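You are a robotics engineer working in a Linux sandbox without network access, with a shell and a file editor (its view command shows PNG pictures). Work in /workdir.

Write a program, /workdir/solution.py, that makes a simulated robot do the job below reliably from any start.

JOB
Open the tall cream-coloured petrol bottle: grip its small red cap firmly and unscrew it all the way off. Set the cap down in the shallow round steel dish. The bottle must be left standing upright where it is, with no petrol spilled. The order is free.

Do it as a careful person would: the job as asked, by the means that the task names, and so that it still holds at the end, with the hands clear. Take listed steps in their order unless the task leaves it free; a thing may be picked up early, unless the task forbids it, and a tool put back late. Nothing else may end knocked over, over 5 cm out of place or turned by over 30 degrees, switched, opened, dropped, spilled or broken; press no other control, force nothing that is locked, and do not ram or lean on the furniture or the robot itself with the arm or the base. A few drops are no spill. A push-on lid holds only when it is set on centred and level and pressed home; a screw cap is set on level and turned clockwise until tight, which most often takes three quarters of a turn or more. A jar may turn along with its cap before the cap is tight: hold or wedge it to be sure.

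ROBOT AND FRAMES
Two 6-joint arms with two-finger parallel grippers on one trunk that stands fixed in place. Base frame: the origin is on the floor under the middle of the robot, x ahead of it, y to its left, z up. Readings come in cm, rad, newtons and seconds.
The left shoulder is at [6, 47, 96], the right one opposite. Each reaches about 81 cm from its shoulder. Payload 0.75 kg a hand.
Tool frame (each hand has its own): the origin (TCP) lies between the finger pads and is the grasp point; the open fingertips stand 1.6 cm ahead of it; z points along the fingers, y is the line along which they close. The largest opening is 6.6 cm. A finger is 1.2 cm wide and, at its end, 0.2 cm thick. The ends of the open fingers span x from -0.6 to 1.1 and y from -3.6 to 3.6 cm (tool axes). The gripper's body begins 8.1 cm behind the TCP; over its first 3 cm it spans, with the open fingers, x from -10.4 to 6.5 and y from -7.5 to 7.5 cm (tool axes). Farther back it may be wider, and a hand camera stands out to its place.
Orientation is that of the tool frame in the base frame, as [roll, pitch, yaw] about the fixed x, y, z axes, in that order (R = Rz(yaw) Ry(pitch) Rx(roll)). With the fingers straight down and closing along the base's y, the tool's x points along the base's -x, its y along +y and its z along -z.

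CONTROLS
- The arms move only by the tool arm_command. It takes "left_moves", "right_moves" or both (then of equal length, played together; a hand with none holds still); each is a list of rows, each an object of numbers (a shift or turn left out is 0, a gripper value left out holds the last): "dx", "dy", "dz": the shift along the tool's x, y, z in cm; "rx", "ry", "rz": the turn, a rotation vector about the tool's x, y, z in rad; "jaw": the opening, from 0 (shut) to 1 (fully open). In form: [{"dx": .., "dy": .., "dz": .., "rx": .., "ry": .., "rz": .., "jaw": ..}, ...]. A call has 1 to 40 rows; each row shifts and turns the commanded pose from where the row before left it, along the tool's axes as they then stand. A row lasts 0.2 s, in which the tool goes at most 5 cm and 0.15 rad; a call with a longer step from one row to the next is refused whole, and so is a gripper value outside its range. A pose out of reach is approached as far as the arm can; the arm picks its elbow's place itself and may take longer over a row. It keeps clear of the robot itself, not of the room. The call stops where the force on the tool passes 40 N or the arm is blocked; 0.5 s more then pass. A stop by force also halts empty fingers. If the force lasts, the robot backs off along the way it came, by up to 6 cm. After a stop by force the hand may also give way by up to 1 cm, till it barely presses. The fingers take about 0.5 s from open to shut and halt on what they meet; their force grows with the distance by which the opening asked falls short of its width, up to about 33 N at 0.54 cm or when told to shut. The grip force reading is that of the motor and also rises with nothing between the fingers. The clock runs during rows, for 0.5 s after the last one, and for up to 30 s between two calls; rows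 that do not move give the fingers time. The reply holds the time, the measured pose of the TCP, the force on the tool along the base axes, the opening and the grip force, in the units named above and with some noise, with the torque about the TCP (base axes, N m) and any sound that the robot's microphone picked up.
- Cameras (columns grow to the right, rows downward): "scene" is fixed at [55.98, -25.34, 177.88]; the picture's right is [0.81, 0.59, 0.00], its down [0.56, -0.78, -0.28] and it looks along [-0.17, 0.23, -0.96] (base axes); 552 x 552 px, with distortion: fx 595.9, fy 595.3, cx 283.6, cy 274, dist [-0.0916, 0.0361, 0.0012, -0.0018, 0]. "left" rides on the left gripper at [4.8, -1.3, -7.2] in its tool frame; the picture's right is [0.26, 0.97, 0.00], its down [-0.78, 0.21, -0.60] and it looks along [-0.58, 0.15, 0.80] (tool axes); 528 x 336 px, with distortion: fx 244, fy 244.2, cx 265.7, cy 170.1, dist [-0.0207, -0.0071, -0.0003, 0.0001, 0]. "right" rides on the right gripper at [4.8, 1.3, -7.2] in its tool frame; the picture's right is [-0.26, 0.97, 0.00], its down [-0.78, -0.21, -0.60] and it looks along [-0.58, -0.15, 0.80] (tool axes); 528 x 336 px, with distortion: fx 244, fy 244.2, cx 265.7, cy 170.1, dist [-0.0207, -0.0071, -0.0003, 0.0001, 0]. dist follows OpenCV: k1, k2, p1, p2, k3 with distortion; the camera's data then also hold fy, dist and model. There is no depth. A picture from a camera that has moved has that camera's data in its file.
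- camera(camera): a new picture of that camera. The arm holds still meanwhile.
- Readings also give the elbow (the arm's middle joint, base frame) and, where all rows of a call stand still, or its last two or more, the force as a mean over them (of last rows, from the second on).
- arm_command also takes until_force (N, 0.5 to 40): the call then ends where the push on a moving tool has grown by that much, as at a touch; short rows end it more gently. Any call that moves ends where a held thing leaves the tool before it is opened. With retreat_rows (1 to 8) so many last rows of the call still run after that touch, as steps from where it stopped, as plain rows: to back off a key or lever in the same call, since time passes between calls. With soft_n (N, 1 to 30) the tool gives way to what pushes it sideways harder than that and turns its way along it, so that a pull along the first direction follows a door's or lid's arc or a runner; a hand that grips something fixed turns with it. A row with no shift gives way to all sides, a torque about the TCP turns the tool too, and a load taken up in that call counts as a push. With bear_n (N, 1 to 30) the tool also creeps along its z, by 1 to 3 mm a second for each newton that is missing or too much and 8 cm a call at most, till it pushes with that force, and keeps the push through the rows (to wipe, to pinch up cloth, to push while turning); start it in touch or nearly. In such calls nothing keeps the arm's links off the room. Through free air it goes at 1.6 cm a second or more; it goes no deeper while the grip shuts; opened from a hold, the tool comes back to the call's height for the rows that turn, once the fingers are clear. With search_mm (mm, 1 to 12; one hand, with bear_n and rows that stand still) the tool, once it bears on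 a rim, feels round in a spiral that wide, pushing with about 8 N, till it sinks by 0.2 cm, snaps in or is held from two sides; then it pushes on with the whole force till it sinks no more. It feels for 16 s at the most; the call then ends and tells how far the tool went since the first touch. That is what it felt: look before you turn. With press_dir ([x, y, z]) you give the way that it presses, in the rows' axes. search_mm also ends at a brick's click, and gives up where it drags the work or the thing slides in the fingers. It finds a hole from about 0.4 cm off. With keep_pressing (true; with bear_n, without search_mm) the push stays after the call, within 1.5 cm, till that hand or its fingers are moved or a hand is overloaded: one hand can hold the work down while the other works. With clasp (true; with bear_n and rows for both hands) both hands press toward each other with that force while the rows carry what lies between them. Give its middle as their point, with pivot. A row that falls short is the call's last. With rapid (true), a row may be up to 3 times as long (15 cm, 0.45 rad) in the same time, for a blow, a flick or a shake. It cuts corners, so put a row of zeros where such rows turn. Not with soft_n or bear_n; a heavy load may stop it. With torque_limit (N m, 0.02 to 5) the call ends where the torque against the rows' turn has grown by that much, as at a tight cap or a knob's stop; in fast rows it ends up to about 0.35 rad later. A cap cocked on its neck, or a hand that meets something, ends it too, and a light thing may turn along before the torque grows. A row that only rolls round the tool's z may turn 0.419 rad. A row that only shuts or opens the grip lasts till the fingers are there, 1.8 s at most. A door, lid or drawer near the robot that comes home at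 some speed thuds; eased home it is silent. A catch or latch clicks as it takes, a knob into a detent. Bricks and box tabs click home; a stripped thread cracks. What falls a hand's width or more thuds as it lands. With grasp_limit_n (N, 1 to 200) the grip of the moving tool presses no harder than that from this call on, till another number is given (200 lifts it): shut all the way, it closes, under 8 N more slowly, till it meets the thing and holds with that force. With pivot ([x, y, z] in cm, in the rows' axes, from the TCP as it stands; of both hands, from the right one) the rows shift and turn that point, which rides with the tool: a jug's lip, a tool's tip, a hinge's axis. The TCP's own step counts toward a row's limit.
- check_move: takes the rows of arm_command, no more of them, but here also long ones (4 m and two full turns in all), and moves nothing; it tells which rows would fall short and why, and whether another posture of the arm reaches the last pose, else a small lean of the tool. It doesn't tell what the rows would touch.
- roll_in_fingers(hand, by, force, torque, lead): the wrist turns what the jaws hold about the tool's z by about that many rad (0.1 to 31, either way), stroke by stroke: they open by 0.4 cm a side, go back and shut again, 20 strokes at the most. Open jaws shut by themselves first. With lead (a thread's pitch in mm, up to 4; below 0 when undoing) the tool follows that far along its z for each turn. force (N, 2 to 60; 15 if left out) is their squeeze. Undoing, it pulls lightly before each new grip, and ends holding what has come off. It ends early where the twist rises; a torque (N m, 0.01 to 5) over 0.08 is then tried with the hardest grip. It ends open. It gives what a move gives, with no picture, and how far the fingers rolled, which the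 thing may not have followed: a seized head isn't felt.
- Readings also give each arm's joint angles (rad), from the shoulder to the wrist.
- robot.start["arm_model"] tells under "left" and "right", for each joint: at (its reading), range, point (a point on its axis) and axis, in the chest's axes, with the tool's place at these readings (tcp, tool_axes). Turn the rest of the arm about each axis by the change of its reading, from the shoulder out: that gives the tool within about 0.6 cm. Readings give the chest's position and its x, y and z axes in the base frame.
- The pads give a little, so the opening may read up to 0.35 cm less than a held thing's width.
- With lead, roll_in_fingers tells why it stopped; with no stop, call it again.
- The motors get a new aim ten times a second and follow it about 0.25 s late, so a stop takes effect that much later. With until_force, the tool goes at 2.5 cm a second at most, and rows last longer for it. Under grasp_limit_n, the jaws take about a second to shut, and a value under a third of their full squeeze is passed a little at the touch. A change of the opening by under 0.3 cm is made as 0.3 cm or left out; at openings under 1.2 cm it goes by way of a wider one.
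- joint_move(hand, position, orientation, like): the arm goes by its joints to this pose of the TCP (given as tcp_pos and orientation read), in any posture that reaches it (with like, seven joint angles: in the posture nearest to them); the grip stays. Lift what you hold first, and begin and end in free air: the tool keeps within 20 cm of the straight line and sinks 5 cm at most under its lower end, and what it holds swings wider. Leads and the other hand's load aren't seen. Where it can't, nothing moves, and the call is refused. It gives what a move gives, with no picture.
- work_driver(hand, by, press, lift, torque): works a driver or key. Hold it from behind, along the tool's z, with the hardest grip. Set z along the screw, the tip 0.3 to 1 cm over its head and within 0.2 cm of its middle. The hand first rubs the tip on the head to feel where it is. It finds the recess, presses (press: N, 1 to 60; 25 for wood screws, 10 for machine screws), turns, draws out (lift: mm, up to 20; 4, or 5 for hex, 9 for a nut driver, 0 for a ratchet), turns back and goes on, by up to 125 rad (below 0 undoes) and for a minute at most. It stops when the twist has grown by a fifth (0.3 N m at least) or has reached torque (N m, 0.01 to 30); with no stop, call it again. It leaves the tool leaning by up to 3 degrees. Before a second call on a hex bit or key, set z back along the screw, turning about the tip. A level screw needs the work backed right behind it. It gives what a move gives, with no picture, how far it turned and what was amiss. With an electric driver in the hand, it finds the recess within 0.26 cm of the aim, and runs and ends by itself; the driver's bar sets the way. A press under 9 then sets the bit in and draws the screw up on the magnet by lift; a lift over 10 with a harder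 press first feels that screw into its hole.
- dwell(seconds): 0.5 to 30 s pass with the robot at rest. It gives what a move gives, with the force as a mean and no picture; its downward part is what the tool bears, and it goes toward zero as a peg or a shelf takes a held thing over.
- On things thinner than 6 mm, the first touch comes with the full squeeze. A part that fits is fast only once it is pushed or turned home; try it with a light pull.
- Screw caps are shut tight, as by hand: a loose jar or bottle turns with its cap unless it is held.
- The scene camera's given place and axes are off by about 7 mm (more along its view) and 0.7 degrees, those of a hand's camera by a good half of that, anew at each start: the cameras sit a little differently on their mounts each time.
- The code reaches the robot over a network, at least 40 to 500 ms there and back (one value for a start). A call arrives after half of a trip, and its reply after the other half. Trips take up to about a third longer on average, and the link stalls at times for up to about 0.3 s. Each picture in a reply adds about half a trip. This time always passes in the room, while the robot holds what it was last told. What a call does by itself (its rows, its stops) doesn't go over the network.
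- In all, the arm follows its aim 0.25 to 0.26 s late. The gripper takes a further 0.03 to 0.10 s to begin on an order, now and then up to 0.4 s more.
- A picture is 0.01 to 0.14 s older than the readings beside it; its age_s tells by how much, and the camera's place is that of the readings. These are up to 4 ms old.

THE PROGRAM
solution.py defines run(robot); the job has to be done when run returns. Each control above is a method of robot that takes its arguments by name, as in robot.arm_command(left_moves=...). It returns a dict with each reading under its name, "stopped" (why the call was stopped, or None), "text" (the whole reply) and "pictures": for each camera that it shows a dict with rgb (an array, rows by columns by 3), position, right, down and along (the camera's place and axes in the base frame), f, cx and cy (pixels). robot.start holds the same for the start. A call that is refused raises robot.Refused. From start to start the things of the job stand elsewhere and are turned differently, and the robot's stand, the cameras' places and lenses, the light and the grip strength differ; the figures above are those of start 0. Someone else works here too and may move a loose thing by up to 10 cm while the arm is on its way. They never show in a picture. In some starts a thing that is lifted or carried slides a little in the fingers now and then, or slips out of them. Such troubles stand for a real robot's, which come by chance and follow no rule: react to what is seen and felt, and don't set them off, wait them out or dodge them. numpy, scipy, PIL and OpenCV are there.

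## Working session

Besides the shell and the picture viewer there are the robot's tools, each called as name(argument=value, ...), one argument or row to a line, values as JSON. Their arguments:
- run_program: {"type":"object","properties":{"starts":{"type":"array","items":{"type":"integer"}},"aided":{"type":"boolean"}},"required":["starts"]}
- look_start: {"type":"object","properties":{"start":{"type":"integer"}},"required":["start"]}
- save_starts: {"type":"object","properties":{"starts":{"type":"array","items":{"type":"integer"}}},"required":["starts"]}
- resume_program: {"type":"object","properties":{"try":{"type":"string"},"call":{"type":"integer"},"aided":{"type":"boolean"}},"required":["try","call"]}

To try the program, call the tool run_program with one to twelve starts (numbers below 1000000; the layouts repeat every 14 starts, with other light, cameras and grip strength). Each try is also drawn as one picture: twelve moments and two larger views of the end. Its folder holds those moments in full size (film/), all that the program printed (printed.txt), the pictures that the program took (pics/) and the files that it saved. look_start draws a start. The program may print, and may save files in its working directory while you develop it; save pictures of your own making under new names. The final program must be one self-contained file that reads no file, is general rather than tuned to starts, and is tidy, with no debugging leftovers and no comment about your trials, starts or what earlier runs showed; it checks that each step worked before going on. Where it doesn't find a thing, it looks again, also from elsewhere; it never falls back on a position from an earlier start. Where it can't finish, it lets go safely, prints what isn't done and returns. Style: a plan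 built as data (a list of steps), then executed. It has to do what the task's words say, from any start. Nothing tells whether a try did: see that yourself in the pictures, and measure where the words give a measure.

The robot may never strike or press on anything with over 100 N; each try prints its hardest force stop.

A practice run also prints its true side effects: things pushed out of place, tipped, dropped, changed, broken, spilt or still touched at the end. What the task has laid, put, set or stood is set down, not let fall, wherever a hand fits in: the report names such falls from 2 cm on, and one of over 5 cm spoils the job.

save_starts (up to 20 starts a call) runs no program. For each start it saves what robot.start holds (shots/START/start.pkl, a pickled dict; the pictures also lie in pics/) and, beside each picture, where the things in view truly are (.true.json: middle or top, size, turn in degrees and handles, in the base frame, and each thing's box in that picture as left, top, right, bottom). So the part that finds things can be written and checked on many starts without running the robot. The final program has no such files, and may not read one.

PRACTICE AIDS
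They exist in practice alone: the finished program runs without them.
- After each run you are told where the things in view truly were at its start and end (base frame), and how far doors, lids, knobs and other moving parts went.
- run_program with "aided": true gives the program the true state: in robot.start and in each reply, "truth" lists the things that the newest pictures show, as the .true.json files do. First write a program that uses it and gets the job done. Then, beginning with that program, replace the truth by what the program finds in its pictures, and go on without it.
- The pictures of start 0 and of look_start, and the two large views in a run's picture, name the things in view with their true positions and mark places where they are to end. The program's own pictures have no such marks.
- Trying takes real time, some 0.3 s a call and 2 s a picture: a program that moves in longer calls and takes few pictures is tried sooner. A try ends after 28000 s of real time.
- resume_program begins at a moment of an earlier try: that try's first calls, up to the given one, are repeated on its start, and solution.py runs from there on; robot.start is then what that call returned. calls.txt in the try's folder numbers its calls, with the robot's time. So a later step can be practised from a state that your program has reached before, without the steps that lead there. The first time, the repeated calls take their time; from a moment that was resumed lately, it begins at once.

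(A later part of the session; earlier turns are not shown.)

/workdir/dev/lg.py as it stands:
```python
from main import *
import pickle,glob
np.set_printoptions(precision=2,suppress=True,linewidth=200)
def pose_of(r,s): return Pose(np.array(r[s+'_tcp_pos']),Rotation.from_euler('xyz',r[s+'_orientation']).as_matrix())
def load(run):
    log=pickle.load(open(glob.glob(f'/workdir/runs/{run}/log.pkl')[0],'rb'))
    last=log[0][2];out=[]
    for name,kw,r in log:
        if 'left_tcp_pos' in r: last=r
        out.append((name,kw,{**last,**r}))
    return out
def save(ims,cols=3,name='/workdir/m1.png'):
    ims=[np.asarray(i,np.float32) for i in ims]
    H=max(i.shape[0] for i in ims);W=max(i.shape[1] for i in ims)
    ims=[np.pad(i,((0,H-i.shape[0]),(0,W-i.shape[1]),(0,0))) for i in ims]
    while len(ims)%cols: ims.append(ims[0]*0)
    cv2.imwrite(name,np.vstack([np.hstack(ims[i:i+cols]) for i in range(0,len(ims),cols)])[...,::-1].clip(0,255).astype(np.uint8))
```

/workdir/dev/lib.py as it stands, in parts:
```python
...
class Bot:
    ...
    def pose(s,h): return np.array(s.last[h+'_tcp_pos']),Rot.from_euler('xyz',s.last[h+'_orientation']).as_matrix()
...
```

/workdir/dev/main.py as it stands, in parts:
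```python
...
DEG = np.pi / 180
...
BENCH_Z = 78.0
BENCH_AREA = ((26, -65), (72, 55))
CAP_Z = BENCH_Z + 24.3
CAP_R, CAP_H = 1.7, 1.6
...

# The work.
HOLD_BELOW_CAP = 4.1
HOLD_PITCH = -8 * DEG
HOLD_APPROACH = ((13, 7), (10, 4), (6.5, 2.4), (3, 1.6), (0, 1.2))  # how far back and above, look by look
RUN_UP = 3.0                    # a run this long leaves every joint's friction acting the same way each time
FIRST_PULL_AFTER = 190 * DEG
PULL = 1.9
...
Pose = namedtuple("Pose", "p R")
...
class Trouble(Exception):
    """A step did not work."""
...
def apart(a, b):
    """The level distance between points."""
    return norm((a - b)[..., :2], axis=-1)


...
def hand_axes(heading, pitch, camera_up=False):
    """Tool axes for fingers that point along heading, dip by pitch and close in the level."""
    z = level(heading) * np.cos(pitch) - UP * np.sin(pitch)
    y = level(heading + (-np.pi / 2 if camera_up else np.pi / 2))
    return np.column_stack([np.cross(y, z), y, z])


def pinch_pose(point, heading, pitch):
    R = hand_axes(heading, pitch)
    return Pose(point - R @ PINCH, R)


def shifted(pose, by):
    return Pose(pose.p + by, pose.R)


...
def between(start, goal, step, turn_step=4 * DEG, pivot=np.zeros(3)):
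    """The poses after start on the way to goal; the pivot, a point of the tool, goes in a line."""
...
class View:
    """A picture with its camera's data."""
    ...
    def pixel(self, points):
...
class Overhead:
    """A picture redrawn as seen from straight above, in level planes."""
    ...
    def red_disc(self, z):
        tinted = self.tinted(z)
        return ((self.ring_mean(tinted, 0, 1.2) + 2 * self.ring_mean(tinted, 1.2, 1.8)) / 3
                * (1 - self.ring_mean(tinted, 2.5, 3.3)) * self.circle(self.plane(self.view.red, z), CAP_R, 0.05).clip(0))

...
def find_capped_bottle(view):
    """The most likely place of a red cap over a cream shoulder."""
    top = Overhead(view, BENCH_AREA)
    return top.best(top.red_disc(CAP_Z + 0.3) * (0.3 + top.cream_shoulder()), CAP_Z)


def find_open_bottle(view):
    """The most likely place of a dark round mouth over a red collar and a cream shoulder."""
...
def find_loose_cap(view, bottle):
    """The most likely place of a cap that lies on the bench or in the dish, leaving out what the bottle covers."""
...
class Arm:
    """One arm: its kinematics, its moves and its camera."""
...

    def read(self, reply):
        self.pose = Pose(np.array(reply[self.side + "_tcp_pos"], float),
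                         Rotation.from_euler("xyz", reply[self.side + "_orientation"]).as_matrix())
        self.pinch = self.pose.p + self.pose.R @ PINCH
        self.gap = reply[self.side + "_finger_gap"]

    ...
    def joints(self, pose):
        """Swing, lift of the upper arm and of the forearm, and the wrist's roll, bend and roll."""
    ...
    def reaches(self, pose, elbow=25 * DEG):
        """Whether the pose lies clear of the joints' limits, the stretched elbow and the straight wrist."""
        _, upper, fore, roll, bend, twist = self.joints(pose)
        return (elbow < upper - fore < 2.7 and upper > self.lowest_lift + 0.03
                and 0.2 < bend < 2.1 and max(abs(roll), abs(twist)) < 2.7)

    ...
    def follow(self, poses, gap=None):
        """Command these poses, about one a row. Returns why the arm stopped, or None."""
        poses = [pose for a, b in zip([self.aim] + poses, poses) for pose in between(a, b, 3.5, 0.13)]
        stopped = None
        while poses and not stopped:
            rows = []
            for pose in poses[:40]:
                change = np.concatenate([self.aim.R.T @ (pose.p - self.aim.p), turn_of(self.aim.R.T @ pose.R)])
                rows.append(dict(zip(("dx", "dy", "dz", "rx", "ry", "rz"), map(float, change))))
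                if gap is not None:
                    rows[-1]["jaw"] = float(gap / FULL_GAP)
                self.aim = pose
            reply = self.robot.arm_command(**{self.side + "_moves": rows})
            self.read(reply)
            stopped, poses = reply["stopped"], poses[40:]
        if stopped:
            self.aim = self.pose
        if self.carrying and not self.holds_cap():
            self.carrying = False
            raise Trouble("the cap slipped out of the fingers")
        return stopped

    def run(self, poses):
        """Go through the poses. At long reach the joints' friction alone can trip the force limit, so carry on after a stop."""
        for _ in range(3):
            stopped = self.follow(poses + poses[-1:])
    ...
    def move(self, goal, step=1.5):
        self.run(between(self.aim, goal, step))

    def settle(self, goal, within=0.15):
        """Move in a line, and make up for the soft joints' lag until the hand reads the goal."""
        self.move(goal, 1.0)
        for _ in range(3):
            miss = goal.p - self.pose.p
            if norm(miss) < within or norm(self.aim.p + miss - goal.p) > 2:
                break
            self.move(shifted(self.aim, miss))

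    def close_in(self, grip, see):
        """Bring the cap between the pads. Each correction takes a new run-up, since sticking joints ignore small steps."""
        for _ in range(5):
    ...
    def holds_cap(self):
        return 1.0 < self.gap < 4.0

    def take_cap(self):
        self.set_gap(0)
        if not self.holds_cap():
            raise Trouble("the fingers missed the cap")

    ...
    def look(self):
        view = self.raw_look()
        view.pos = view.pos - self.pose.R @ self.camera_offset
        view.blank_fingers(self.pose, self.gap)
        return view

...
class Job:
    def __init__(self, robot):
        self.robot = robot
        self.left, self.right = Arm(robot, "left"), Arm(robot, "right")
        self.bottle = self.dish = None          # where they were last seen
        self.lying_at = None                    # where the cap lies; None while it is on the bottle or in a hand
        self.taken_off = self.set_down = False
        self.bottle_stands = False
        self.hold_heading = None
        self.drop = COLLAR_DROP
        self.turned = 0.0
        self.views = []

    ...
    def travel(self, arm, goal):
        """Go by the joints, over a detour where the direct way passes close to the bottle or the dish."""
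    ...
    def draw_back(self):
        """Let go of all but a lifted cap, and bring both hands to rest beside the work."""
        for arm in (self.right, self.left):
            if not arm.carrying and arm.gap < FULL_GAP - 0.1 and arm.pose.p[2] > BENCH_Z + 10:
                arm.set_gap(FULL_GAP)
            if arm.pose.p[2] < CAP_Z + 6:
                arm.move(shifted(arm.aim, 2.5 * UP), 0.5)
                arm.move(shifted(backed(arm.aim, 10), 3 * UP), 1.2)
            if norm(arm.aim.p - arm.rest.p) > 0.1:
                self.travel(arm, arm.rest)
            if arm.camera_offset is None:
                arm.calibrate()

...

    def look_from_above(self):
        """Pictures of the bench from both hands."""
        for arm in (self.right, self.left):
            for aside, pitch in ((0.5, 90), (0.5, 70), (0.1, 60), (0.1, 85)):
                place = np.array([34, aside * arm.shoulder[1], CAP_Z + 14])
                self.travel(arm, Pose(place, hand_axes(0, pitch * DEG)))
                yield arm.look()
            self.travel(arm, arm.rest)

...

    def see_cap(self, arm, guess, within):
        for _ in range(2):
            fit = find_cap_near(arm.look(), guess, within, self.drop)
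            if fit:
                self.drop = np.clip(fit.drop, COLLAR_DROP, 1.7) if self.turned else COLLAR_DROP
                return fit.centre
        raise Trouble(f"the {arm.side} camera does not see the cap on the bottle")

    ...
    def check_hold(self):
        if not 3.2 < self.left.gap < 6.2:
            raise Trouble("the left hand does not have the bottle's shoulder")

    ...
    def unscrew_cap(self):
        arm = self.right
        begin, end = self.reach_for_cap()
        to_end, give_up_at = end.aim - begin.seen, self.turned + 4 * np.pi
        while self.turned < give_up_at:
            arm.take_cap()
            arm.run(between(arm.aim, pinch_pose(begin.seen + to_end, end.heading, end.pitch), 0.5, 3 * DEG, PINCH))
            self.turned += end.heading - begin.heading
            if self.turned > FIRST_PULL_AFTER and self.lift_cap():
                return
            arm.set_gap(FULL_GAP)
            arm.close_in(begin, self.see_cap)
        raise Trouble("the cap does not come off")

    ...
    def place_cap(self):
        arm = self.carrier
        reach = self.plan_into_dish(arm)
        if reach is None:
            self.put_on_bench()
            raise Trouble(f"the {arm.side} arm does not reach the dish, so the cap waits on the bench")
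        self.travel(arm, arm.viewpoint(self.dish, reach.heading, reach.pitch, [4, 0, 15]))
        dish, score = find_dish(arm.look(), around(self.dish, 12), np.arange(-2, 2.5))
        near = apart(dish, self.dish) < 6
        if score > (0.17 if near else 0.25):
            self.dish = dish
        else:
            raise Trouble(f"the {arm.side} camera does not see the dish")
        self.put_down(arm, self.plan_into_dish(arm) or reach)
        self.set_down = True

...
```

```bash
cd /workdir/runs && for d in 009_* 010_*; do echo "== $d"; grep -E "find_dish|find_capped|find_open|find_loose|finger_off" $d/trace.txt | awk '{print $1, $NF}' | tr '\n' ' '; echo; grep -E "bare_neck|lift_cap" $d/trace.txt | tr -s ' ' | tr '\n' ';'; echo; grep find_cap_near $d/trace.txt | awk '{q=$NF; s=$(NF-1); gsub(/[),]/,"",q); gsub(/,/,"",s); if(mq==""||q<mq)mq=q; if(ms==""||s<ms)ms=s} END{print "min quality",mq,"min strength",ms, NR}'; done
```

```text
== 009_start0
finger_offset 0.76) finger_offset 0.71) find_dish 0.74) find_capped_bottle 0.59) find_dish 0.36) find_dish 0.75) find_open_bottle 0.52) find_open_bottle 0.52) find_loose_cap 0.33) find_loose_cap 0.33) find_loose_cap 0.86) find_loose_cap 0.81) find_loose_cap 0.71) find_loose_cap 0.88) find_loose_cap 0.44) find_loose_cap 0.02) find_loose_cap 0.01) find_loose_cap 0.71) 
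 lift_cap False turned 204; lift_cap False turned 272; bare_neck 2.68; bare_neck 2.92; lift_cap True turned 340;
min quality 0.78 min strength 5.39 15
== 009_start2
finger_offset 0.82) finger_offset 0.79) find_dish 0.73) find_capped_bottle 0.67) find_dish 0.36) find_dish 0.71) find_open_bottle 0.54) find_open_bottle 0.54) find_loose_cap 0.88) 
 lift_cap False turned 192; lift_cap False turned 224; lift_cap False turned 256; bare_neck 2.24; bare_neck 2.60; lift_cap True turned 288;
min quality 0.81 min strength 5.24 18
== 009_start5
finger_offset 0.85) finger_offset 0.66) find_dish 0.78) find_capped_bottle 0.34) find_dish 0.36) find_dish 0.78) find_open_bottle 0.73) find_open_bottle 0.73) find_loose_cap 0.90) 
 lift_cap False turned 224; bare_neck 2.24; bare_neck 2.88; lift_cap True turned 280;
min quality 0.75 min strength 5.04 15
== 010_start1
finger_offset 0.81) finger_offset 0.85) find_dish 0.74) find_capped_bottle 1.13) find_dish 0.32) find_dish 0.75) find_open_bottle 0.66) find_open_bottle 0.66) find_loose_cap 0.93) 
 lift_cap False turned 204; bare_neck 1.80; bare_neck 2.80; lift_cap True turned 272;
min quality 0.71 min strength 5.35 14
== 010_start10
finger_offset 0.79) finger_offset 0.80) find_dish 0.74) find_capped_bottle 0.63) find_dish 0.34) find_dish 0.74) find_open_bottle 0.64) find_open_bottle 0.64) find_loose_cap 0.90) 
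 lift_cap False turned 208; lift_cap False turned 260; bare_neck 2.64; bare_neck 2.84; lift_cap True turned 312;
min quality 0.71 min strength 5.32 15
== 010_start11
finger_offset 0.77) finger_offset 0.65) find_dish 0.71) find_capped_bottle 0.93) find_dish 0.38) find_dish 0.70) find_open_bottle 0.40) find_open_bottle 0.40) find_loose_cap 0.83) 
 lift_cap False turned 208; lift_cap False turned 260; bare_neck 2.36; bare_neck 2.64; lift_cap True turned 312;
min quality 0.74 min strength 5.13 15
== 010_start12
finger_offset 0.75) finger_offset 0.75) find_dish 0.71) find_capped_bottle 0.63) find_dish 0.38) find_dish 0.71) find_open_bottle 0.48) find_open_bottle 0.48) find_loose_cap 0.07) find_loose_cap 0.07) find_loose_cap 0.86) find_loose_cap 0.02) find_loose_cap 0.01) find_loose_cap 0.89) find_loose_cap 0.42) find_loose_cap 0.09) find_loose_cap 0.06) find_loose_cap 0.61) 
 lift_cap False turned 220; lift_cap False turned 264; bare_neck 2.72; bare_neck 2.88; lift_cap True turned 308;
min quality 0.81 min strength 5.27 17
== 010_start13
finger_offset 0.75) finger_offset 0.68) find_dish 0.67) find_capped_bottle 0.70) find_dish 0.32) find_dish 0.70) find_open_bottle 0.43) find_open_bottle 0.43) find_loose_cap 0.04) find_loose_cap 0.04) find_loose_cap 0.95) find_loose_cap 0.59) find_loose_cap 0.42) find_loose_cap 0.89) find_loose_cap 0.03) find_loose_cap 0.01) find_loose_cap 0.04) find_loose_cap 0.31) 
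 lift_cap False turned 204; lift_cap False turned 272; bare_neck 2.32; bare_neck 2.76; lift_cap True turned 340;
min quality 0.74 min strength 5.44 15
== 010_start14
finger_offset 0.83) finger_offset 0.71) find_dish 0.77) find_capped_bottle 0.16) find_capped_bottle 0.16) find_capped_bottle 0.30) find_capped_bottle 0.49) find_capped_bottle 0.48) find_capped_bottle 0.57) find_capped_bottle 0.04) find_capped_bottle 0.18) find_capped_bottle 0.52) find_capped_bottle 0.52) find_dish 0.77) find_capped_bottle 0.38) find_dish 0.77) find_capped_bottle 0.37) find_dish 0.77) find_capped_bottle 0.38) find_dish 0.77) find_capped_bottle 0.39) find_dish 0.77) find_capped_bottle 0.40) find_dish 0.77) find_capped_bottle 0.40) 

min quality 0.70 min strength 5.27 42
== 010_start3
finger_offset 0.84) finger_offset 0.77) find_dish 0.65) find_capped_bottle 0.92) find_dish 0.31) find_dish 0.65) find_open_bottle 0.43) find_open_bottle 0.43) find_loose_cap 0.91) 
 lift_cap False turned 204; lift_cap False turned 272; bare_neck 2.04; bare_neck 2.80; lift_cap True turned 340;
min quality 0.66 min strength 4.97 16
== 010_start4
finger_offset 0.78) finger_offset 0.74) find_dish 0.73) find_capped_bottle 1.10) find_dish 0.35) find_dish 0.72) find_open_bottle 0.74) find_open_bottle 0.74) find_loose_cap 0.93) 
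 lift_cap False turned 204; bare_neck 1.92; bare_neck 2.76; lift_cap True turned 272;
min quality 0.68 min strength 5.04 13
== 010_start6
finger_offset 0.76) finger_offset 0.73) find_dish 0.72) find_capped_bottle 0.86) find_dish 0.35) find_dish 0.73) find_open_bottle 0.53) find_open_bottle 0.53) find_loose_cap 0.92) 
 lift_cap False turned 204; bare_neck 2.20; bare_neck 2.88; lift_cap True turned 272;
min quality 0.73 min strength 5.55 14
== 010_start7
finger_offset 0.76) finger_offset 0.75) find_dish 0.76) find_capped_bottle 1.00) find_dish 0.35) find_dish 0.74) find_open_bottle 0.72) find_open_bottle 0.72) find_loose_cap 0.93) 
 lift_cap False turned 192; lift_cap False turned 256; bare_neck 2.52; bare_neck 2.80; lift_cap True turned 320;
min quality 0.68 min strength 4.46 15
== 010_start8
finger_offset 0.61) finger_offset 0.72) find_dish 0.73) find_capped_bottle 0.57) find_dish 0.28) find_dish 0.75) find_open_bottle 0.56) find_open_bottle 0.56) find_loose_cap 0.69) 
 lift_cap False turned 204; bare_neck 2.20; bare_neck 2.80; lift_cap True turned 272;
min quality 0.73 min strength 5.37 13
== 010_start9
finger_offset 0.81) finger_offset 0.78) find_dish 0.77) find_capped_bottle 0.37) find_dish 0.33) find_dish 0.78) find_open_bottle 0.56) find_open_bottle 0.56) find_loose_cap 0.81) 
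 lift_cap False turned 204; lift_cap False turned 272; bare_neck 2.84; bare_neck 2.88; lift_cap True turned 340;
min quality 0.80 min strength 4.94 16
```

```bash
cd /workdir/dev && cat > t16.py <<'E'
from lg import *
ims=[]
for run in ('009_start0','010_start12','010_start13','010_start8'):
    L=load(run)
    r=[r for n,kw,r in L if n=='camera' and kw['camera']=='scene'][-1]
    v=View(r['pictures']['scene'])
    t={x['name']:x for x in r['truth']}
    u,w=v.pixel(np.array(t['screw dish']['centre'])).astype(int)
    ims.append(cv2.resize(v.rgb[max(w-90,0):w+90,max(u-90,0):u+90],None,fx=3,fy=3,interpolation=cv2.INTER_NEAREST))
    u,w=v.pixel(np.array(t['lid']['centre'])).astype(int); print(run,v.rgb[w-6:w+7:3,u-6:u+7:3].reshape(-1,3).astype(int).tolist())
save(ims,2)
E
python t16.py
```

```text
009_start0 [[255, 255, 254], [243, 209, 204], [254, 214, 209], [255, 217, 212], [255, 222, 214], [255, 254, 252], [255, 208, 201], [255, 208, 202], [255, 210, 204], [255, 211, 205], [255, 250, 246], [255, 199, 193], [255, 205, 197], [255, 206, 199], [255, 208, 201], [255, 254, 250], [234, 170, 164], [255, 204, 197], [255, 204, 199], [254, 204, 198], [255, 254, 252], [184, 147, 142], [255, 184, 178], [255, 200, 195], [255, 206, 200]]
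010_start12 [[240, 220, 220], [240, 221, 221], [241, 223, 225], [238, 223, 225], [241, 227, 227], [239, 219, 220], [239, 218, 219], [241, 220, 221], [240, 219, 222], [242, 214, 215], [242, 218, 220], [242, 221, 222], [242, 216, 218], [245, 212, 215], [165, 137, 138], [194, 173, 174], [210, 176, 178], [191, 156, 157], [154, 131, 131], [188, 182, 186], [236, 237, 238], [197, 192, 195], [171, 166, 169], [200, 197, 201], [244, 246, 245]]
010_start13 [[254, 232, 220], [255, 232, 219], [253, 231, 219], [253, 236, 224], [254, 234, 222], [255, 236, 223], [255, 232, 219], [254, 232, 219], [255, 236, 222], [235, 205, 194], [255, 231, 218], [255, 235, 222], [255, 233, 219], [253, 219, 205], [252, 235, 228], [233, 214, 202], [222, 194, 180], [211, 183, 170], [210, 191, 181], [255, 255, 254], [255, 255, 253], [255, 250, 243], [246, 239, 231], [255, 255, 252], [254, 255, 254]]
010_start8 [[238, 243, 241], [250, 252, 252], [255, 253, 252], [255, 235, 235], [246, 217, 213], [235, 237, 235], [242, 245, 242], [226, 178, 176], [255, 191, 186], [253, 194, 189], [234, 238, 235], [245, 233, 227], [254, 178, 172], [253, 181, 175], [255, 184, 178], [244, 249, 248], [255, 244, 242], [255, 178, 172], [255, 178, 173], [253, 176, 171], [254, 254, 254], [255, 255, 255], [242, 171, 166], [251, 177, 171], [255, 179, 172]]
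```

View /workdir/m1.png

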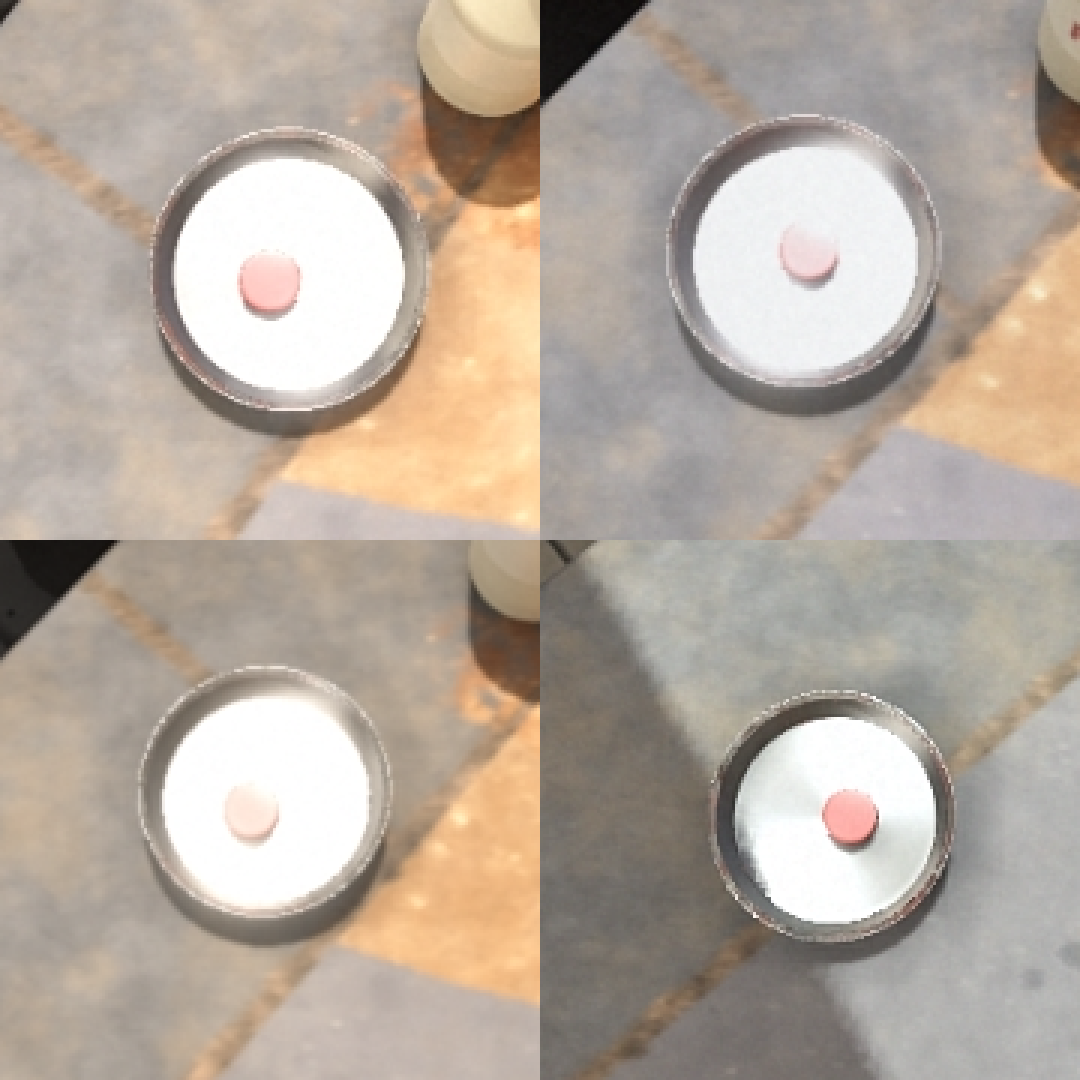

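```bash
cd /workdir/dev && cp main.py main_v2.py && cat > t17.py <<'E'
from lg import *
import os
for d in sorted(glob.glob('/workdir/runs/009*')+glob.glob('/workdir/runs/010*')):
    L=load(os.path.basename(d))
    rs=[r for n,kw,r in L if n=='camera' and kw['camera']=='scene']
    out=[]
    for r in (rs[0],rs[-1]):
        v=View(r['pictures']['scene'])
        out+=[find_capped_bottle(v).score,find_open_bottle(v).score]
    print(os.path.basename(d),np.array(out), L[-1][2]['left_tcp_pos'],L[-1][2]['right_tcp_pos'])
E
python t17.py
```

```text
009_start0 [0.59 0.03 0.09 0.52] [28.34, 49.02, 113.55] [28.1, -49.0, 113.34]
009_start2 [0.67 0.16 0.16 0.54] [30.2, 47.05, 115.35] [29.54, -46.67, 115.82]
009_start5 [0.34 0.05 0.32 0.73] [30.37, 46.98, 115.22] [30.28, -47.09, 115.36]
010_start1 [1.13 0.   0.25 0.66] [30.12, 47.15, 115.15] [30.32, -46.98, 115.56]
010_start10 [0.63 0.06 0.36 0.64] [30.26, 46.97, 115.1] [30.98, -47.12, 115.53]
010_start11 [0.93 0.01 0.41 0.4 ] [30.13, 47.07, 115.25] [29.89, -46.83, 115.52]
010_start12 [0.63 0.06 0.11 0.48] [27.95, 48.84, 113.68] [28.22, -49.23, 113.86]
010_start13 [0.7  0.06 0.09 0.43] [28.38, 48.67, 113.51] [28.2, -48.82, 113.45]
010_start14 [0.16 0.08 0.4  0.08] [28.34, 49.17, 113.08] [29.97, -47.13, 114.38]
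010_start3 [0.92 0.01 0.39 0.43] [30.4, 47.15, 115.15] [29.97, -47.26, 115.34]
010_start4 [1.1  0.04 0.6  0.74] [30.22, 47.05, 115.24] [30.12, -47.15, 115.66]
010_start6 [0.86 0.17 0.25 0.53] [30.37, 46.99, 115.09] [30.35, -47.12, 115.34]
010_start7 [1.   0.05 0.42 0.72] [30.1, 47.09, 115.34] [30.78, -47.31, 115.19]
010_start8 [0.57 0.07 0.15 0.56] [30.43, 47.22, 115.58] [30.24, -46.94, 115.37]
010_start9 [0.37 0.19 0.36 0.56] [30.39, 47.44, 115.39] [30.02, -47.32, 115.47]
```

```bash
cd /workdir/dev && python - <<'E'
s=open('main.py').read()
def rep(a,b):
    global s
    assert s.count(a)==1,(s.count(a),a)
    s=s.replace(a,b)
rep('''BENCH_AREA = ((26, -65), (72, 55))
''','''BENCH_AREA = ((24, -65), (72, 55))
SHARED_AREA = ((20, -32), (68, 40))     # the part of the bench that both arms can get at
''')
rep('FIRST_PULL_AFTER = 190 * DEG','FIRST_PULL_AFTER = 250 * DEG')
rep('''    top = Overhead(view, BENCH_AREA)
    return top.best(top.red_disc(CAP_Z''','''    top = Overhead(view, SHARED_AREA)
    return top.best(top.red_disc(CAP_Z''')
rep('''    top = Overhead(view, BENCH_AREA)
    lip =''','''    top = Overhead(view, SHARED_AREA)
    lip =''')
rep('''    def read(self, reply):
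''','''    def read(self, reply):
        self.reply = reply
''')
rep('''            stopped, poses = reply["stopped"], poses[40:]
        if stopped:
            self.aim = self.pose
        if self.carrying and not self.holds_cap():
            self.carrying = False
            raise Trouble("the cap slipped out of the fingers")
        return stopped
''','''            stopped, poses = reply["stopped"], poses[40:]
            if stopped or f"{self.side} hand out of reach" in reply["text"]:
                self.aim = self.pose
        lost = bool(stopped) and "left the tool" in stopped
        if self.carrying and (not self.holds_cap() or lost and f"({self.side} hand)" in stopped):
            self.carrying = False
            raise Trouble("the cap slipped out of the fingers")
        if lost:
            raise Trouble("a hand lost its hold")
        return stopped
''')
rep('''        """Move in a line, and make up for the soft joints' lag until the hand reads the goal."""
        self.move(goal, 1.0)
        for _ in range(3):
            miss = goal.p - self.pose.p
            if norm(miss) < within or norm(self.aim.p + miss - goal.p) > 2:
                break
            self.move(shifted(self.aim, miss))
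''','''        """Move in a line, and make up for the soft joints' lag until the hand reads the goal."""
        self.move(goal, 1.0)
        for _ in range(4):
            miss = goal.p - self.pose.p
            if norm(miss) < within or norm(self.aim.p + miss - goal.p) > 3:
                break
            self.move(shifted(self.aim, miss))
        if norm(goal.p - self.pose.p) > within + 0.8:
            raise Trouble(f"the {self.side} hand does not get to its place")
''')
rep('''            if norm(arm.aim.p - arm.rest.p) > 0.1:
                self.travel(arm, arm.rest)
''','''            if norm(arm.pose.p - arm.rest.p) > 3:
                self.travel(arm, arm.rest)
            if norm(arm.pose.p - arm.aim.p) > 1.5:
                arm.aim = arm.pose
''')
a=s.index('    def look_from_above(self):');b=s.index('    def see_cap(self')
s=s[:a]+'''    def hand_views(self):
        """Pictures of the bench from both hands in turn, each taken when it is first asked for."""
        for number, (arm, (x, aside, pitch)) in enumerate(product((self.right, self.left), LOOKOUTS), 1):
            if number == len(self.views):
                self.travel(arm, Pose(np.array([x, aside * arm.shoulder[1], CAP_Z + 14]), hand_axes(0, pitch)))
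                self.views.append(arm.look())
                if number % len(LOOKOUTS) == 0:
                    self.travel(arm, arm.rest)
            yield self.views[number]

    def search(self, find, sure, least):
        """Look in the scene picture and, if that leaves doubt, from the hands till two pictures agree. Returns a place or None."""
        found = [find(self.views[0])]
        if found[0].score > sure:
            return found[0].place
        for view in self.hand_views():
            new = find(view)
            if new.score > sure and any(old.score > least and apart(old.place, new.place) < 4 for old in found):
                return new.place
            found.append(new)
        best = max(found, key=lambda entry: entry.score)
        return best.place if best.score > least else None

    def survey(self):
        scene = View(self.robot.camera(camera="scene")["pictures"]["scene"])
        self.views = [scene]
        dish = self.search(find_dish, 0.35, 0.22)
        if dish is None:
            raise Trouble("the dish is not found")
        self.dish = dish
        if self.turned and not self.carrier:
            openness = find_open_bottle(scene).score
            if openness > 0.32 or openness < 0.2 and find_capped_bottle(scene).score > 0.15:
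                self.taken_off = openness > 0.32
        bottle = self.search(find_open_bottle, 0.25, 0.15) if self.taken_off else self.search(find_capped_bottle, 0.3, 0.1)
        self.bottle_stands = bottle is not None
        if self.bottle_stands:
            self.bottle = bottle
        elif not self.taken_off:
            raise Trouble("the bottle is not found")
        if self.taken_off and not self.carrier:
            self.lying_at = self.search(lambda view: find_loose_cap(view, self.bottle), 0.3, 0.12)
            if self.lying_at is None:
                raise Trouble("the cap is not found")
        self.draw_back()

'''+s[b:]
rep('''# The work.
''','''# The work.
LOOKOUTS = ((34, 0.5, 85 * DEG), (32, 0.3, 75 * DEG), (31, 0.1, 65 * DEG))  # x, share of the shoulder's y, pitch
''')
rep('''            arm.take_cap()
            arm.run(between(arm.aim, pinch_pose(begin.seen''','''            arm.take_cap()
            self.left.read(arm.reply)
            self.check_hold()
            arm.run(between(arm.aim, pinch_pose(begin.seen''')
rep('''        near = apart(dish, self.dish) < 6
        if score > (0.17 if near else 0.25):
            self.dish = dish
        else:
            raise Trouble(f"the {arm.side} camera does not see the dish")
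''','''        if score > (0.17 if apart(dish, self.dish) < 6 else 0.25):
            self.dish = dish
        elif self.dish_missed_at is None or apart(self.dish_missed_at, self.dish) > 1:
            self.dish_missed_at = self.dish
            raise Trouble(f"the {arm.side} camera does not see the dish")
''')
rep('''        self.lying_at = None                    # where''','''        self.dish_missed_at = None              # where a hand looked for the dish in vain
        self.lying_at = None                    # where''')
open('main.py','w').write(s)
E
cat > t18.py <<'E'
from lg import *
L=load('010_start14')
class R: start=L[0][2]
for s in('left','right'):
    a=Arm(R,s)
    for x,aside,p in LOOKOUTS:
        P=Pose(np.array([x,aside*a.shoulder[1],CAP_Z+14]),hand_axes(0,p));print(a.reaches(P),np.degrees(a.joints(P)))
    print(a.reaches(a.rest),np.degrees(a.joints(a.rest)))
E
python t18.py; python t8.py 2>&1 | tail -30
```

```text
True [-41.81  76.53  20.42   3.48 106.66 -40.7 ]
True [-57.64  68.8   21.7   12.98 103.2  -53.73]
False [-68.61  51.06  29.18  24.43 107.89 -58.68]
True [  0.    98.25  18.88   0.   108.88   0.  ]
True [ 41.82  76.52  20.43  -3.48 106.67  40.71]
True [ 57.66  68.77  21.72 -12.98 103.23  53.73]
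False [ 68.62  50.98  29.24 -24.44 107.95  58.66]
True [  0.    98.26  18.89   0.   108.89   0.  ]
2 74.9 [20.   48.36 84.36] [0.  0.  1.7] [45.16 65.  ] 15.5 1.4 0.3
3 61.8 [35.   21.06 89.06] [0.  0.  1.7] [45.67 60.  ] 4.5 1.2 0.7
4 63.2 [35.   26.43 94.43] [0.  0.  1.7] [44.25 65.  ] 7.7 1.4 0.7
5 71.9 [25.   25.91 85.91] [0.  0.  1.7] [42.35 65.  ] 12.4 1.4 0.7
6 69.8 [30.   21.92 89.92] [0.  0.  1.7] [14.87 65.  ] 28.8 1.4 0.7
7 71.2 [25.   20.77 84.77] [0.  0.  1.7] [26.68 65.  ] 20.9 1.4 0.7
8 63.1 [35.   10.22 78.22] [0.  0.  1.7] [20.68 65.  ] 14.2 1.4 0.7
9 70.2 [ 25.    34.25 102.25] [0.  0.  1.7] [41.58 65.  ] 21.2 1.4 0.7
10 72.2 [25.   23.53 79.53] [0.  0.  1.7] [31.92 65.  ] 12.9 1.4 0.7
11 73.5 [20.   32.06 84.06] [0.  0.  1.7] [49.7 65. ] 14.1 1.4 0.7
12 73.1 [25.   34.09 78.09] [0.  0.  1.7] [47.02 65.  ] 8.0 1.4 0.7
13 66.5 [35.   18.71 86.71] [0.  0.  1.7] [38.54 65.  ] 9.1 1.4 0.7
[[74.    0.28  0.42]
 [31.    0.75  0.44]
 [18.    0.54  0.51]
 [23.    1.24  0.52]
 [65.    1.48  0.54]]
max [79.    2.11  0.85]
[[14.    1.1   0.17  0.05  0.09]
 [44.    0.64  0.2   0.04  0.17]
 [22.    1.5   0.3   0.1   0.08]
 [47.    0.54  0.37  0.01  0.04]
 [27.    0.45  0.38  0.03  0.08]]
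max [79.    2.04  1.17  0.12  0.22]
007_start0 [ 0.4  0.4 -0. ] 0.5 [0.5 0.6 1. ] 0.88
008_start1 [ 0.45 -0.6  -0.  ] 0.5 [ 0.3  -0.95 -0.4 ] 0.95
008_start3 [-0.15 -0.35 -0.  ] 0.41 [ 0.3   0.05 -0.4 ] 0.9
008_start4 [-0.6 -1.6 -0. ] 0.71 [-0.85 -2.   -0.4 ] 0.72
008_start8 [ 1.15  1.2  -0.  ] 0.54 [ 1.1   0.65 -0.4 ] 0.74
008_start10 [-0.65 -0.9  -0.  ] 0.65 [-1.15 -0.8  -0.4 ] 0.91
```

```bash
cd /workdir/dev && sed -i 's/(31, 0.1, 65 \* DEG)/(30, 0.15, 65 * DEG)/' main.py && python t18.py && cat main.py rec.py > ../solution.py
```

```text
True [-41.81  76.53  20.42   3.48 106.66 -40.7 ]
True [-57.64  68.8   21.7   12.98 103.2  -53.73]
True [-68.71  59.87  23.5   23.81 102.75 -61.17]
True [  0.    98.25  18.88   0.   108.88   0.  ]
True [ 41.82  76.52  20.43  -3.48 106.67  40.71]
True [ 57.66  68.77  21.72 -12.98 103.23  53.73]
True [ 68.72  59.83  23.53 -23.82 102.78  61.16]
True [  0.    98.26  18.89   0.   108.89   0.  ]
```

run_program(
  starts=[14,15,16,17,18,19,20,21,22,23,24,44],
  aided=true,
)

```text
start 14: the program ran to its end; ended at 207 s after 97 calls; force stops 0; side effects: none; picture: runs/011_start14/film.png
truly, at the start (base frame, cm): petrol bottle middle [53.7, 0.6, 90.4], turned 119.0 degrees; lid middle [53.7, 0.6, 102.3], turned 119.0 degrees; screw dish middle [51.8, -16.5, 80.1], turned -106.0 degrees
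truly, at the end (base frame, cm): petrol bottle middle [53.7, 0.7, 90.4], turned 121.0 degrees; lid middle [51.7, -17.3, 80.2], turned 7.0 degrees; screw dish middle [51.7, -16.6, 80.1], turned -106.0 degrees
truly, parts that move: toolbox hasp turns from 186 (shut) to 0 (open) degrees: -0 at the start, -0 to -0 on the way, -0 at the end
Done: the bottle stands open and its cap lies in the dish.

start 15: the program ran to its end; ended at 161 s after 82 calls; force stops 0; side effects: none; picture: runs/011_start15/film.png
truly, at the start (base frame, cm): petrol bottle middle [44.2, -2.9, 90.4], turned -13.0 degrees; lid middle [44.2, -2.9, 102.3], turned -13.0 degrees; screw dish middle [40.9, -25.0, 80.1], turned 109.0 degrees
truly, at the end (base frame, cm): petrol bottle middle [44.3, -3.0, 90.4], turned -11.0 degrees; lid middle [39.3, -23.5, 80.2], turned -165.0 degrees; screw dish middle [40.4, -24.7, 80.1], turned 112.0 degrees
Done: the bottle stands open and its cap lies in the dish.

start 16: the program ran to its end; ended at 192 s after 103 calls; force stops 0; side effects: none; picture: runs/011_start16/film.png
truly, at the start (base frame, cm): petrol bottle middle [36.0, 21.6, 90.4], turned 153.0 degrees; lid middle [36.0, 21.6, 102.3], turned 153.0 degrees; screw dish middle [51.2, -1.5, 80.1], turned 12.0 degrees
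truly, at the end (base frame, cm): petrol bottle middle [36.1, 21.6, 90.4], turned 154.0 degrees; lid middle [51.2, -2.1, 80.2], turned 57.0 degrees; screw dish middle [51.2, -1.6, 80.1], turned 12.0 degrees
Done: the bottle stands open and its cap lies in the dish.

start 17: the program ran to its end; ended at 182 s after 91 calls; force stops 0; side effects: none; picture: runs/011_start17/film.png
truly, at the start (base frame, cm): petrol bottle middle [41.4, 3.7, 90.4], turned -102.0 degrees; lid middle [41.4, 3.7, 102.3], turned -102.0 degrees; screw dish middle [39.2, -13.0, 80.1], turned 0.0 degrees
truly, at the end (base frame, cm): petrol bottle middle [41.5, 3.7, 90.4], turned -101.0 degrees; lid middle [39.7, -13.8, 80.2], turned -162.0 degrees; screw dish middle [39.5, -13.3, 80.1], turned -1.0 degrees
Done: the bottle stands open and its cap lies in the dish.

start 18: the program ran to its end; ended at 162 s after 77 calls; force stops 0; side effects: none; picture: runs/011_start18/film.png
truly, at the start (base frame, cm): petrol bottle middle [37.2, 8.0, 90.4], turned -85.0 degrees; lid middle [37.2, 8.0, 102.3], turned -85.0 degrees; screw dish middle [40.7, -13.2, 80.1], turned -158.0 degrees
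truly, at the end (base frame, cm): petrol bottle middle [37.1, 8.1, 90.4], turned -83.0 degrees; lid middle [41.5, -12.1, 80.2], turned 136.0 degrees; screw dish middle [40.3, -12.9, 80.1], turned -156.0 degrees
Done: the bottle stands open and its cap lies in the dish.

start 19: the program ran to its end; ended at 190 s after 85 calls; force stops 0; side effects: none; picture: runs/011_start19/film.png
truly, at the start (base frame, cm): petrol bottle middle [46.3, 12.5, 90.4], turned -28.0 degrees; lid middle [46.3, 12.5, 102.3], turned -28.0 degrees; screw dish middle [42.9, -13.4, 80.1], turned 122.0 degrees
truly, at the end (base frame, cm): petrol bottle middle [46.3, 12.5, 90.4], turned -27.0 degrees; lid middle [44.7, -15.2, 80.2], turned -119.0 degrees; screw dish middle [43.0, -13.6, 80.1], turned 122.0 degrees
Done: the bottle stands open and its cap lies in the dish.

start 20: the program ran to its end; ended at 191 s after 85 calls; force stops 0; side effects: none; picture: runs/011_start20/film.png
truly, at the start (base frame, cm): petrol bottle middle [45.1, 10.8, 90.4], turned -123.0 degrees; lid middle [45.1, 10.8, 102.3], turned -123.0 degrees; screw dish middle [40.5, -31.0, 80.1], turned -72.0 degrees
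truly, at the end (base frame, cm): petrol bottle middle [45.1, 10.8, 90.4], turned -123.0 degrees; lid middle [41.0, -31.8, 80.2], turned 168.0 degrees; screw dish middle [40.5, -31.0, 80.1], turned -72.0 degrees
Done: the bottle stands open and its cap lies in the dish.

start 21: the program ran to its end; ended at 187 s after 87 calls; force stops 0; side effects: none; picture: runs/011_start21/film.png
truly, at the start (base frame, cm): petrol bottle middle [49.1, 9.7, 90.4], turned 137.0 degrees; lid middle [49.1, 9.7, 102.3], turned 137.0 degrees; screw dish middle [50.8, -24.5, 80.1], turned 105.0 degrees
truly, at the end (base frame, cm): petrol bottle middle [49.1, 9.6, 90.4], turned 137.0 degrees; lid middle [49.2, -23.1, 80.2], turned -6.0 degrees; screw dish middle [50.5, -24.1, 80.1], turned 106.0 degrees
truly, parts that move: toolbox hasp turns from 186 (shut) to 0 (open) degrees: -0 at the start, -0 to -0 on the way, -0 at the end
Done: the bottle stands open and its cap lies in the dish.

start 22: the program ran to its end; ended at 205 s after 84 calls; force stops 0; side effects: none; picture: runs/011_start22/film.png
truly, at the start (base frame, cm): petrol bottle middle [51.2, -3.0, 90.4], turned -57.0 degrees; lid middle [51.2, -3.0, 102.3], turned -58.0 degrees; screw dish middle [49.7, -30.5, 80.1], turned 110.0 degrees
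truly, at the end (base frame, cm): petrol bottle middle [51.3, -3.0, 90.4], turned -58.0 degrees; lid middle [49.9, -29.1, 80.2], turned 148.0 degrees; screw dish middle [49.5, -30.1, 80.1], turned 111.0 degrees
Done: the bottle stands open and its cap lies in the dish.

start 23: the program ran to its end; ended at 184 s after 87 calls; force stops 1, the hardest at 40 N; side effects: none; picture: runs/011_start23/film.png
truly, at the start (base frame, cm): petrol bottle middle [32.0, 18.2, 90.4], turned 102.0 degrees; lid middle [32.0, 18.2, 102.3], turned 102.0 degrees; screw dish middle [42.3, -14.8, 80.1], turned 121.0 degrees
truly, at the end (base frame, cm): petrol bottle middle [32.0, 18.2, 90.4], turned 101.0 degrees; lid middle [41.9, -15.7, 80.2], turned 24.0 degrees; screw dish middle [42.6, -15.3, 80.1], turned 121.0 degrees
Done: the bottle stands open and its cap lies in the dish.

start 24: the program ran to its end; ended at 204 s after 92 calls; force stops 0; side effects: none; picture: runs/011_start24/film.png
truly, at the start (base frame, cm): petrol bottle middle [50.9, 9.5, 90.4], turned -54.0 degrees; lid middle [50.9, 9.5, 102.3], turned -54.0 degrees; screw dish middle [55.6, -16.1, 80.1], turned 36.0 degrees
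truly, at the end (base frame, cm): petrol bottle middle [51.0, 9.4, 90.4], turned -53.0 degrees; lid middle [56.3, -15.9, 80.2], turned 174.0 degrees; screw dish middle [55.5, -16.2, 80.1], turned 35.0 degrees
Done: the bottle stands open and its cap lies in the dish.

start 44: the program ran to its end; ended at 216 s after 116 calls; force stops 0; side effects: none; picture: runs/011_start44/film.png
truly, at the start (base frame, cm): petrol bottle middle [36.0, 21.6, 90.4], turned 153.0 degrees; lid middle [36.0, 21.6, 102.3], turned 153.0 degrees; screw dish middle [51.2, -1.5, 80.1], turned 12.0 degrees
truly, at the end (base frame, cm): petrol bottle middle [36.0, 21.6, 90.4], turned 154.0 degrees; lid middle [50.6, -2.3, 80.2], turned 16.0 degrees; screw dish middle [51.2, -1.5, 80.1], turned 12.0 degrees
Done: the bottle stands open and its cap lies in the dish.
```

run_program(
  starts=[25,26,27,28,29,30,31,32,33,34,35,36],
  aided=true,
)

```text
start 25: the program ran to its end; ended at 278 s after 121 calls; force stops 0; side effects: none; picture: runs/012_start25/film.png
truly, at the start (base frame, cm): petrol bottle middle [44.9, 15.4, 90.4], turned -80.0 degrees; lid middle [44.9, 15.4, 102.3], turned -80.0 degrees; screw dish middle [36.1, -11.5, 80.1], turned 7.0 degrees
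truly, at the end (base frame, cm): petrol bottle middle [45.0, 15.4, 90.4], turned -80.0 degrees; lid middle [35.3, -11.8, 80.2], turned -164.0 degrees; screw dish middle [35.7, -11.2, 80.1], turned 7.0 degrees
Could not unscrew the cap and lift it off: the right camera does not see the cap on the bottle.
Done: the bottle stands open and its cap lies in the dish.

start 26: the program ran to its end; ended at 202 s after 95 calls; force stops 1, the hardest at 40 N; side effects: none; picture: runs/012_start26/film.png
truly, at the start (base frame, cm): petrol bottle middle [46.8, 13.7, 90.4], turned 37.0 degrees; lid middle [46.8, 13.7, 102.3], turned 37.0 degrees; screw dish middle [42.7, -7.6, 80.1], turned -131.0 degrees
truly, at the end (base frame, cm): petrol bottle middle [46.8, 13.8, 90.4], turned 38.0 degrees; lid middle [41.4, -8.0, 80.2], turned -76.0 degrees; screw dish middle [42.6, -7.7, 80.1], turned -131.0 degrees
Done: the bottle stands open and its cap lies in the dish.

start 27: the program ran to its end; ended at 197 s after 88 calls; force stops 0; side effects: none; picture: runs/012_start27/film.png
truly, at the start (base frame, cm): petrol bottle middle [46.3, 5.9, 90.4], turned -92.0 degrees; lid middle [46.3, 5.9, 102.3], turned -92.0 degrees; screw dish middle [43.8, -16.9, 80.1], turned 125.0 degrees
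truly, at the end (base frame, cm): petrol bottle middle [46.4, 5.9, 90.4], turned -89.0 degrees; lid middle [45.1, -18.0, 80.2], turned -166.0 degrees; screw dish middle [44.0, -17.3, 80.1], turned 125.0 degrees
Done: the bottle stands open and its cap lies in the dish.

start 28: the program ran to its end; ended at 190 s after 87 calls; force stops 0; side effects: none; picture: runs/012_start28/film.png
truly, at the start (base frame, cm): petrol bottle middle [53.7, 0.6, 90.4], turned 119.0 degrees; lid middle [53.7, 0.6, 102.3], turned 119.0 degrees; screw dish middle [51.8, -16.5, 80.1], turned -106.0 degrees
truly, at the end (base frame, cm): petrol bottle middle [53.6, 0.6, 90.4], turned 119.0 degrees; lid middle [51.0, -17.6, 80.2], turned 37.0 degrees; screw dish middle [51.7, -16.5, 80.1], turned -106.0 degrees
truly, parts that move: toolbox hasp turns from 186 (shut) to 0 (open) degrees: -0 at the start, -0 to -0 on the way, -0 at the end
Done: the bottle stands open and its cap lies in the dish.

start 29: the program ran to its end; ended at 181 s after 83 calls; force stops 0; side effects: none; picture: runs/012_start29/film.png
truly, at the start (base frame, cm): petrol bottle middle [44.2, -2.9, 90.4], turned -13.0 degrees; lid middle [44.2, -2.9, 102.3], turned -13.0 degrees; screw dish middle [40.9, -25.0, 80.1], turned 109.0 degrees
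truly, at the end (base frame, cm): petrol bottle middle [44.3, -3.0, 90.4], turned -12.0 degrees; lid middle [39.6, -24.0, 80.2], turned -151.0 degrees; screw dish middle [40.5, -24.8, 80.1], turned 111.0 degrees
Done: the bottle stands open and its cap lies in the dish.

start 30: the program ran to its end; ended at 183 s after 91 calls; force stops 0; side effects: none; picture: runs/012_start30/film.png
truly, at the start (base frame, cm): petrol bottle middle [36.0, 21.6, 90.4], turned 153.0 degrees; lid middle [36.0, 21.6, 102.3], turned 153.0 degrees; screw dish middle [51.2, -1.5, 80.1], turned 12.0 degrees
truly, at the end (base frame, cm): petrol bottle middle [36.1, 21.6, 90.4], turned 153.0 degrees; lid middle [50.7, -2.1, 80.2], turned -5.0 degrees; screw dish middle [51.2, -1.5, 80.1], turned 12.0 degrees
Done: the bottle stands open and its cap lies in the dish.

start 31: the program ran to its end; ended at 177 s after 88 calls; force stops 0; side effects: none; picture: runs/012_start31/film.png
truly, at the start (base frame, cm): petrol bottle middle [41.4, 3.7, 90.4], turned -102.0 degrees; lid middle [41.4, 3.7, 102.3], turned -102.0 degrees; screw dish middle [39.2, -13.0, 80.1], turned 0.0 degrees
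truly, at the end (base frame, cm): petrol bottle middle [41.5, 3.8, 90.4], turned -102.0 degrees; lid middle [40.2, -13.6, 80.2], turned -179.0 degrees; screw dish middle [39.5, -13.3, 80.1], turned -2.0 degrees
Done: the bottle stands open and its cap lies in the dish.

start 32: the program ran to its end; ended at 160 s after 79 calls; force stops 0; side effects: none; picture: runs/012_start32/film.png
truly, at the start (base frame, cm): petrol bottle middle [37.2, 8.0, 90.4], turned -85.0 degrees; lid middle [37.2, 8.0, 102.3], turned -85.0 degrees; screw dish middle [40.7, -13.2, 80.1], turned -158.0 degrees
truly, at the end (base frame, cm): petrol bottle middle [37.1, 8.1, 90.4], turned -83.0 degrees; lid middle [42.0, -12.5, 80.2], turned 157.0 degrees; screw dish middle [40.6, -13.3, 80.1], turned -158.0 degrees
Done: the bottle stands open and its cap lies in the dish.

start 33: the program ran to its end; ended at 173 s after 85 calls; force stops 0; side effects: none; picture: runs/012_start33/film.png
truly, at the start (base frame, cm): petrol bottle middle [46.3, 12.5, 90.4], turned -28.0 degrees; lid middle [46.3, 12.5, 102.3], turned -28.0 degrees; screw dish middle [42.9, -13.4, 80.1], turned 122.0 degrees
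truly, at the end (base frame, cm): petrol bottle middle [46.4, 12.5, 90.4], turned -25.0 degrees; lid middle [44.2, -14.6, 80.2], turned -157.0 degrees; screw dish middle [43.0, -13.5, 80.1], turned 121.0 degrees
Done: the bottle stands open and its cap lies in the dish.

start 34: the program ran to its end; ended at 158 s after 76 calls; force stops 0; side effects: none; picture: runs/012_start34/film.png
truly, at the start (base frame, cm): petrol bottle middle [45.1, 10.8, 90.4], turned -123.0 degrees; lid middle [45.1, 10.8, 102.3], turned -123.0 degrees; screw dish middle [40.5, -31.0, 80.1], turned -72.0 degrees
truly, at the end (base frame, cm): petrol bottle middle [45.1, 10.8, 90.4], turned -123.0 degrees; lid middle [40.8, -31.5, 80.2], turned 72.0 degrees; screw dish middle [40.6, -31.4, 80.1], turned -73.0 degrees
Done: the bottle stands open and its cap lies in the dish.

start 35: the program ran to its end; ended at 190 s after 86 calls; force stops 0; side effects: none; picture: runs/012_start35/film.png
truly, at the start (base frame, cm): petrol bottle middle [49.1, 9.7, 90.4], turned 137.0 degrees; lid middle [49.1, 9.7, 102.3], turned 137.0 degrees; screw dish middle [50.8, -24.5, 80.1], turned 105.0 degrees
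truly, at the end (base frame, cm): petrol bottle middle [49.1, 9.6, 90.4], turned 137.0 degrees; lid middle [49.3, -23.4, 80.2], turned 12.0 degrees; screw dish middle [50.5, -24.1, 80.1], turned 106.0 degrees
truly, parts that move: toolbox hasp turns from 186 (shut) to 0 (open) degrees: -0 at the start, -0 to -0 on the way, -0 at the end
Done: the bottle stands open and its cap lies in the dish.

start 36: the program ran to its end; ended at 163 s after 77 calls; force stops 0; side effects: none; picture: runs/012_start36/film.png
truly, at the start (base frame, cm): petrol bottle middle [51.2, -3.0, 90.4], turned -57.0 degrees; lid middle [51.2, -3.0, 102.3], turned -58.0 degrees; screw dish middle [49.7, -30.5, 80.1], turned 110.0 degrees
truly, at the end (base frame, cm): petrol bottle middle [51.3, -3.1, 90.4], turned -57.0 degrees; lid middle [49.6, -29.2, 80.2], turned 143.0 degrees; screw dish middle [49.4, -30.2, 80.1], turned 113.0 degrees
Done: the bottle stands open and its cap lies in the dish.
```

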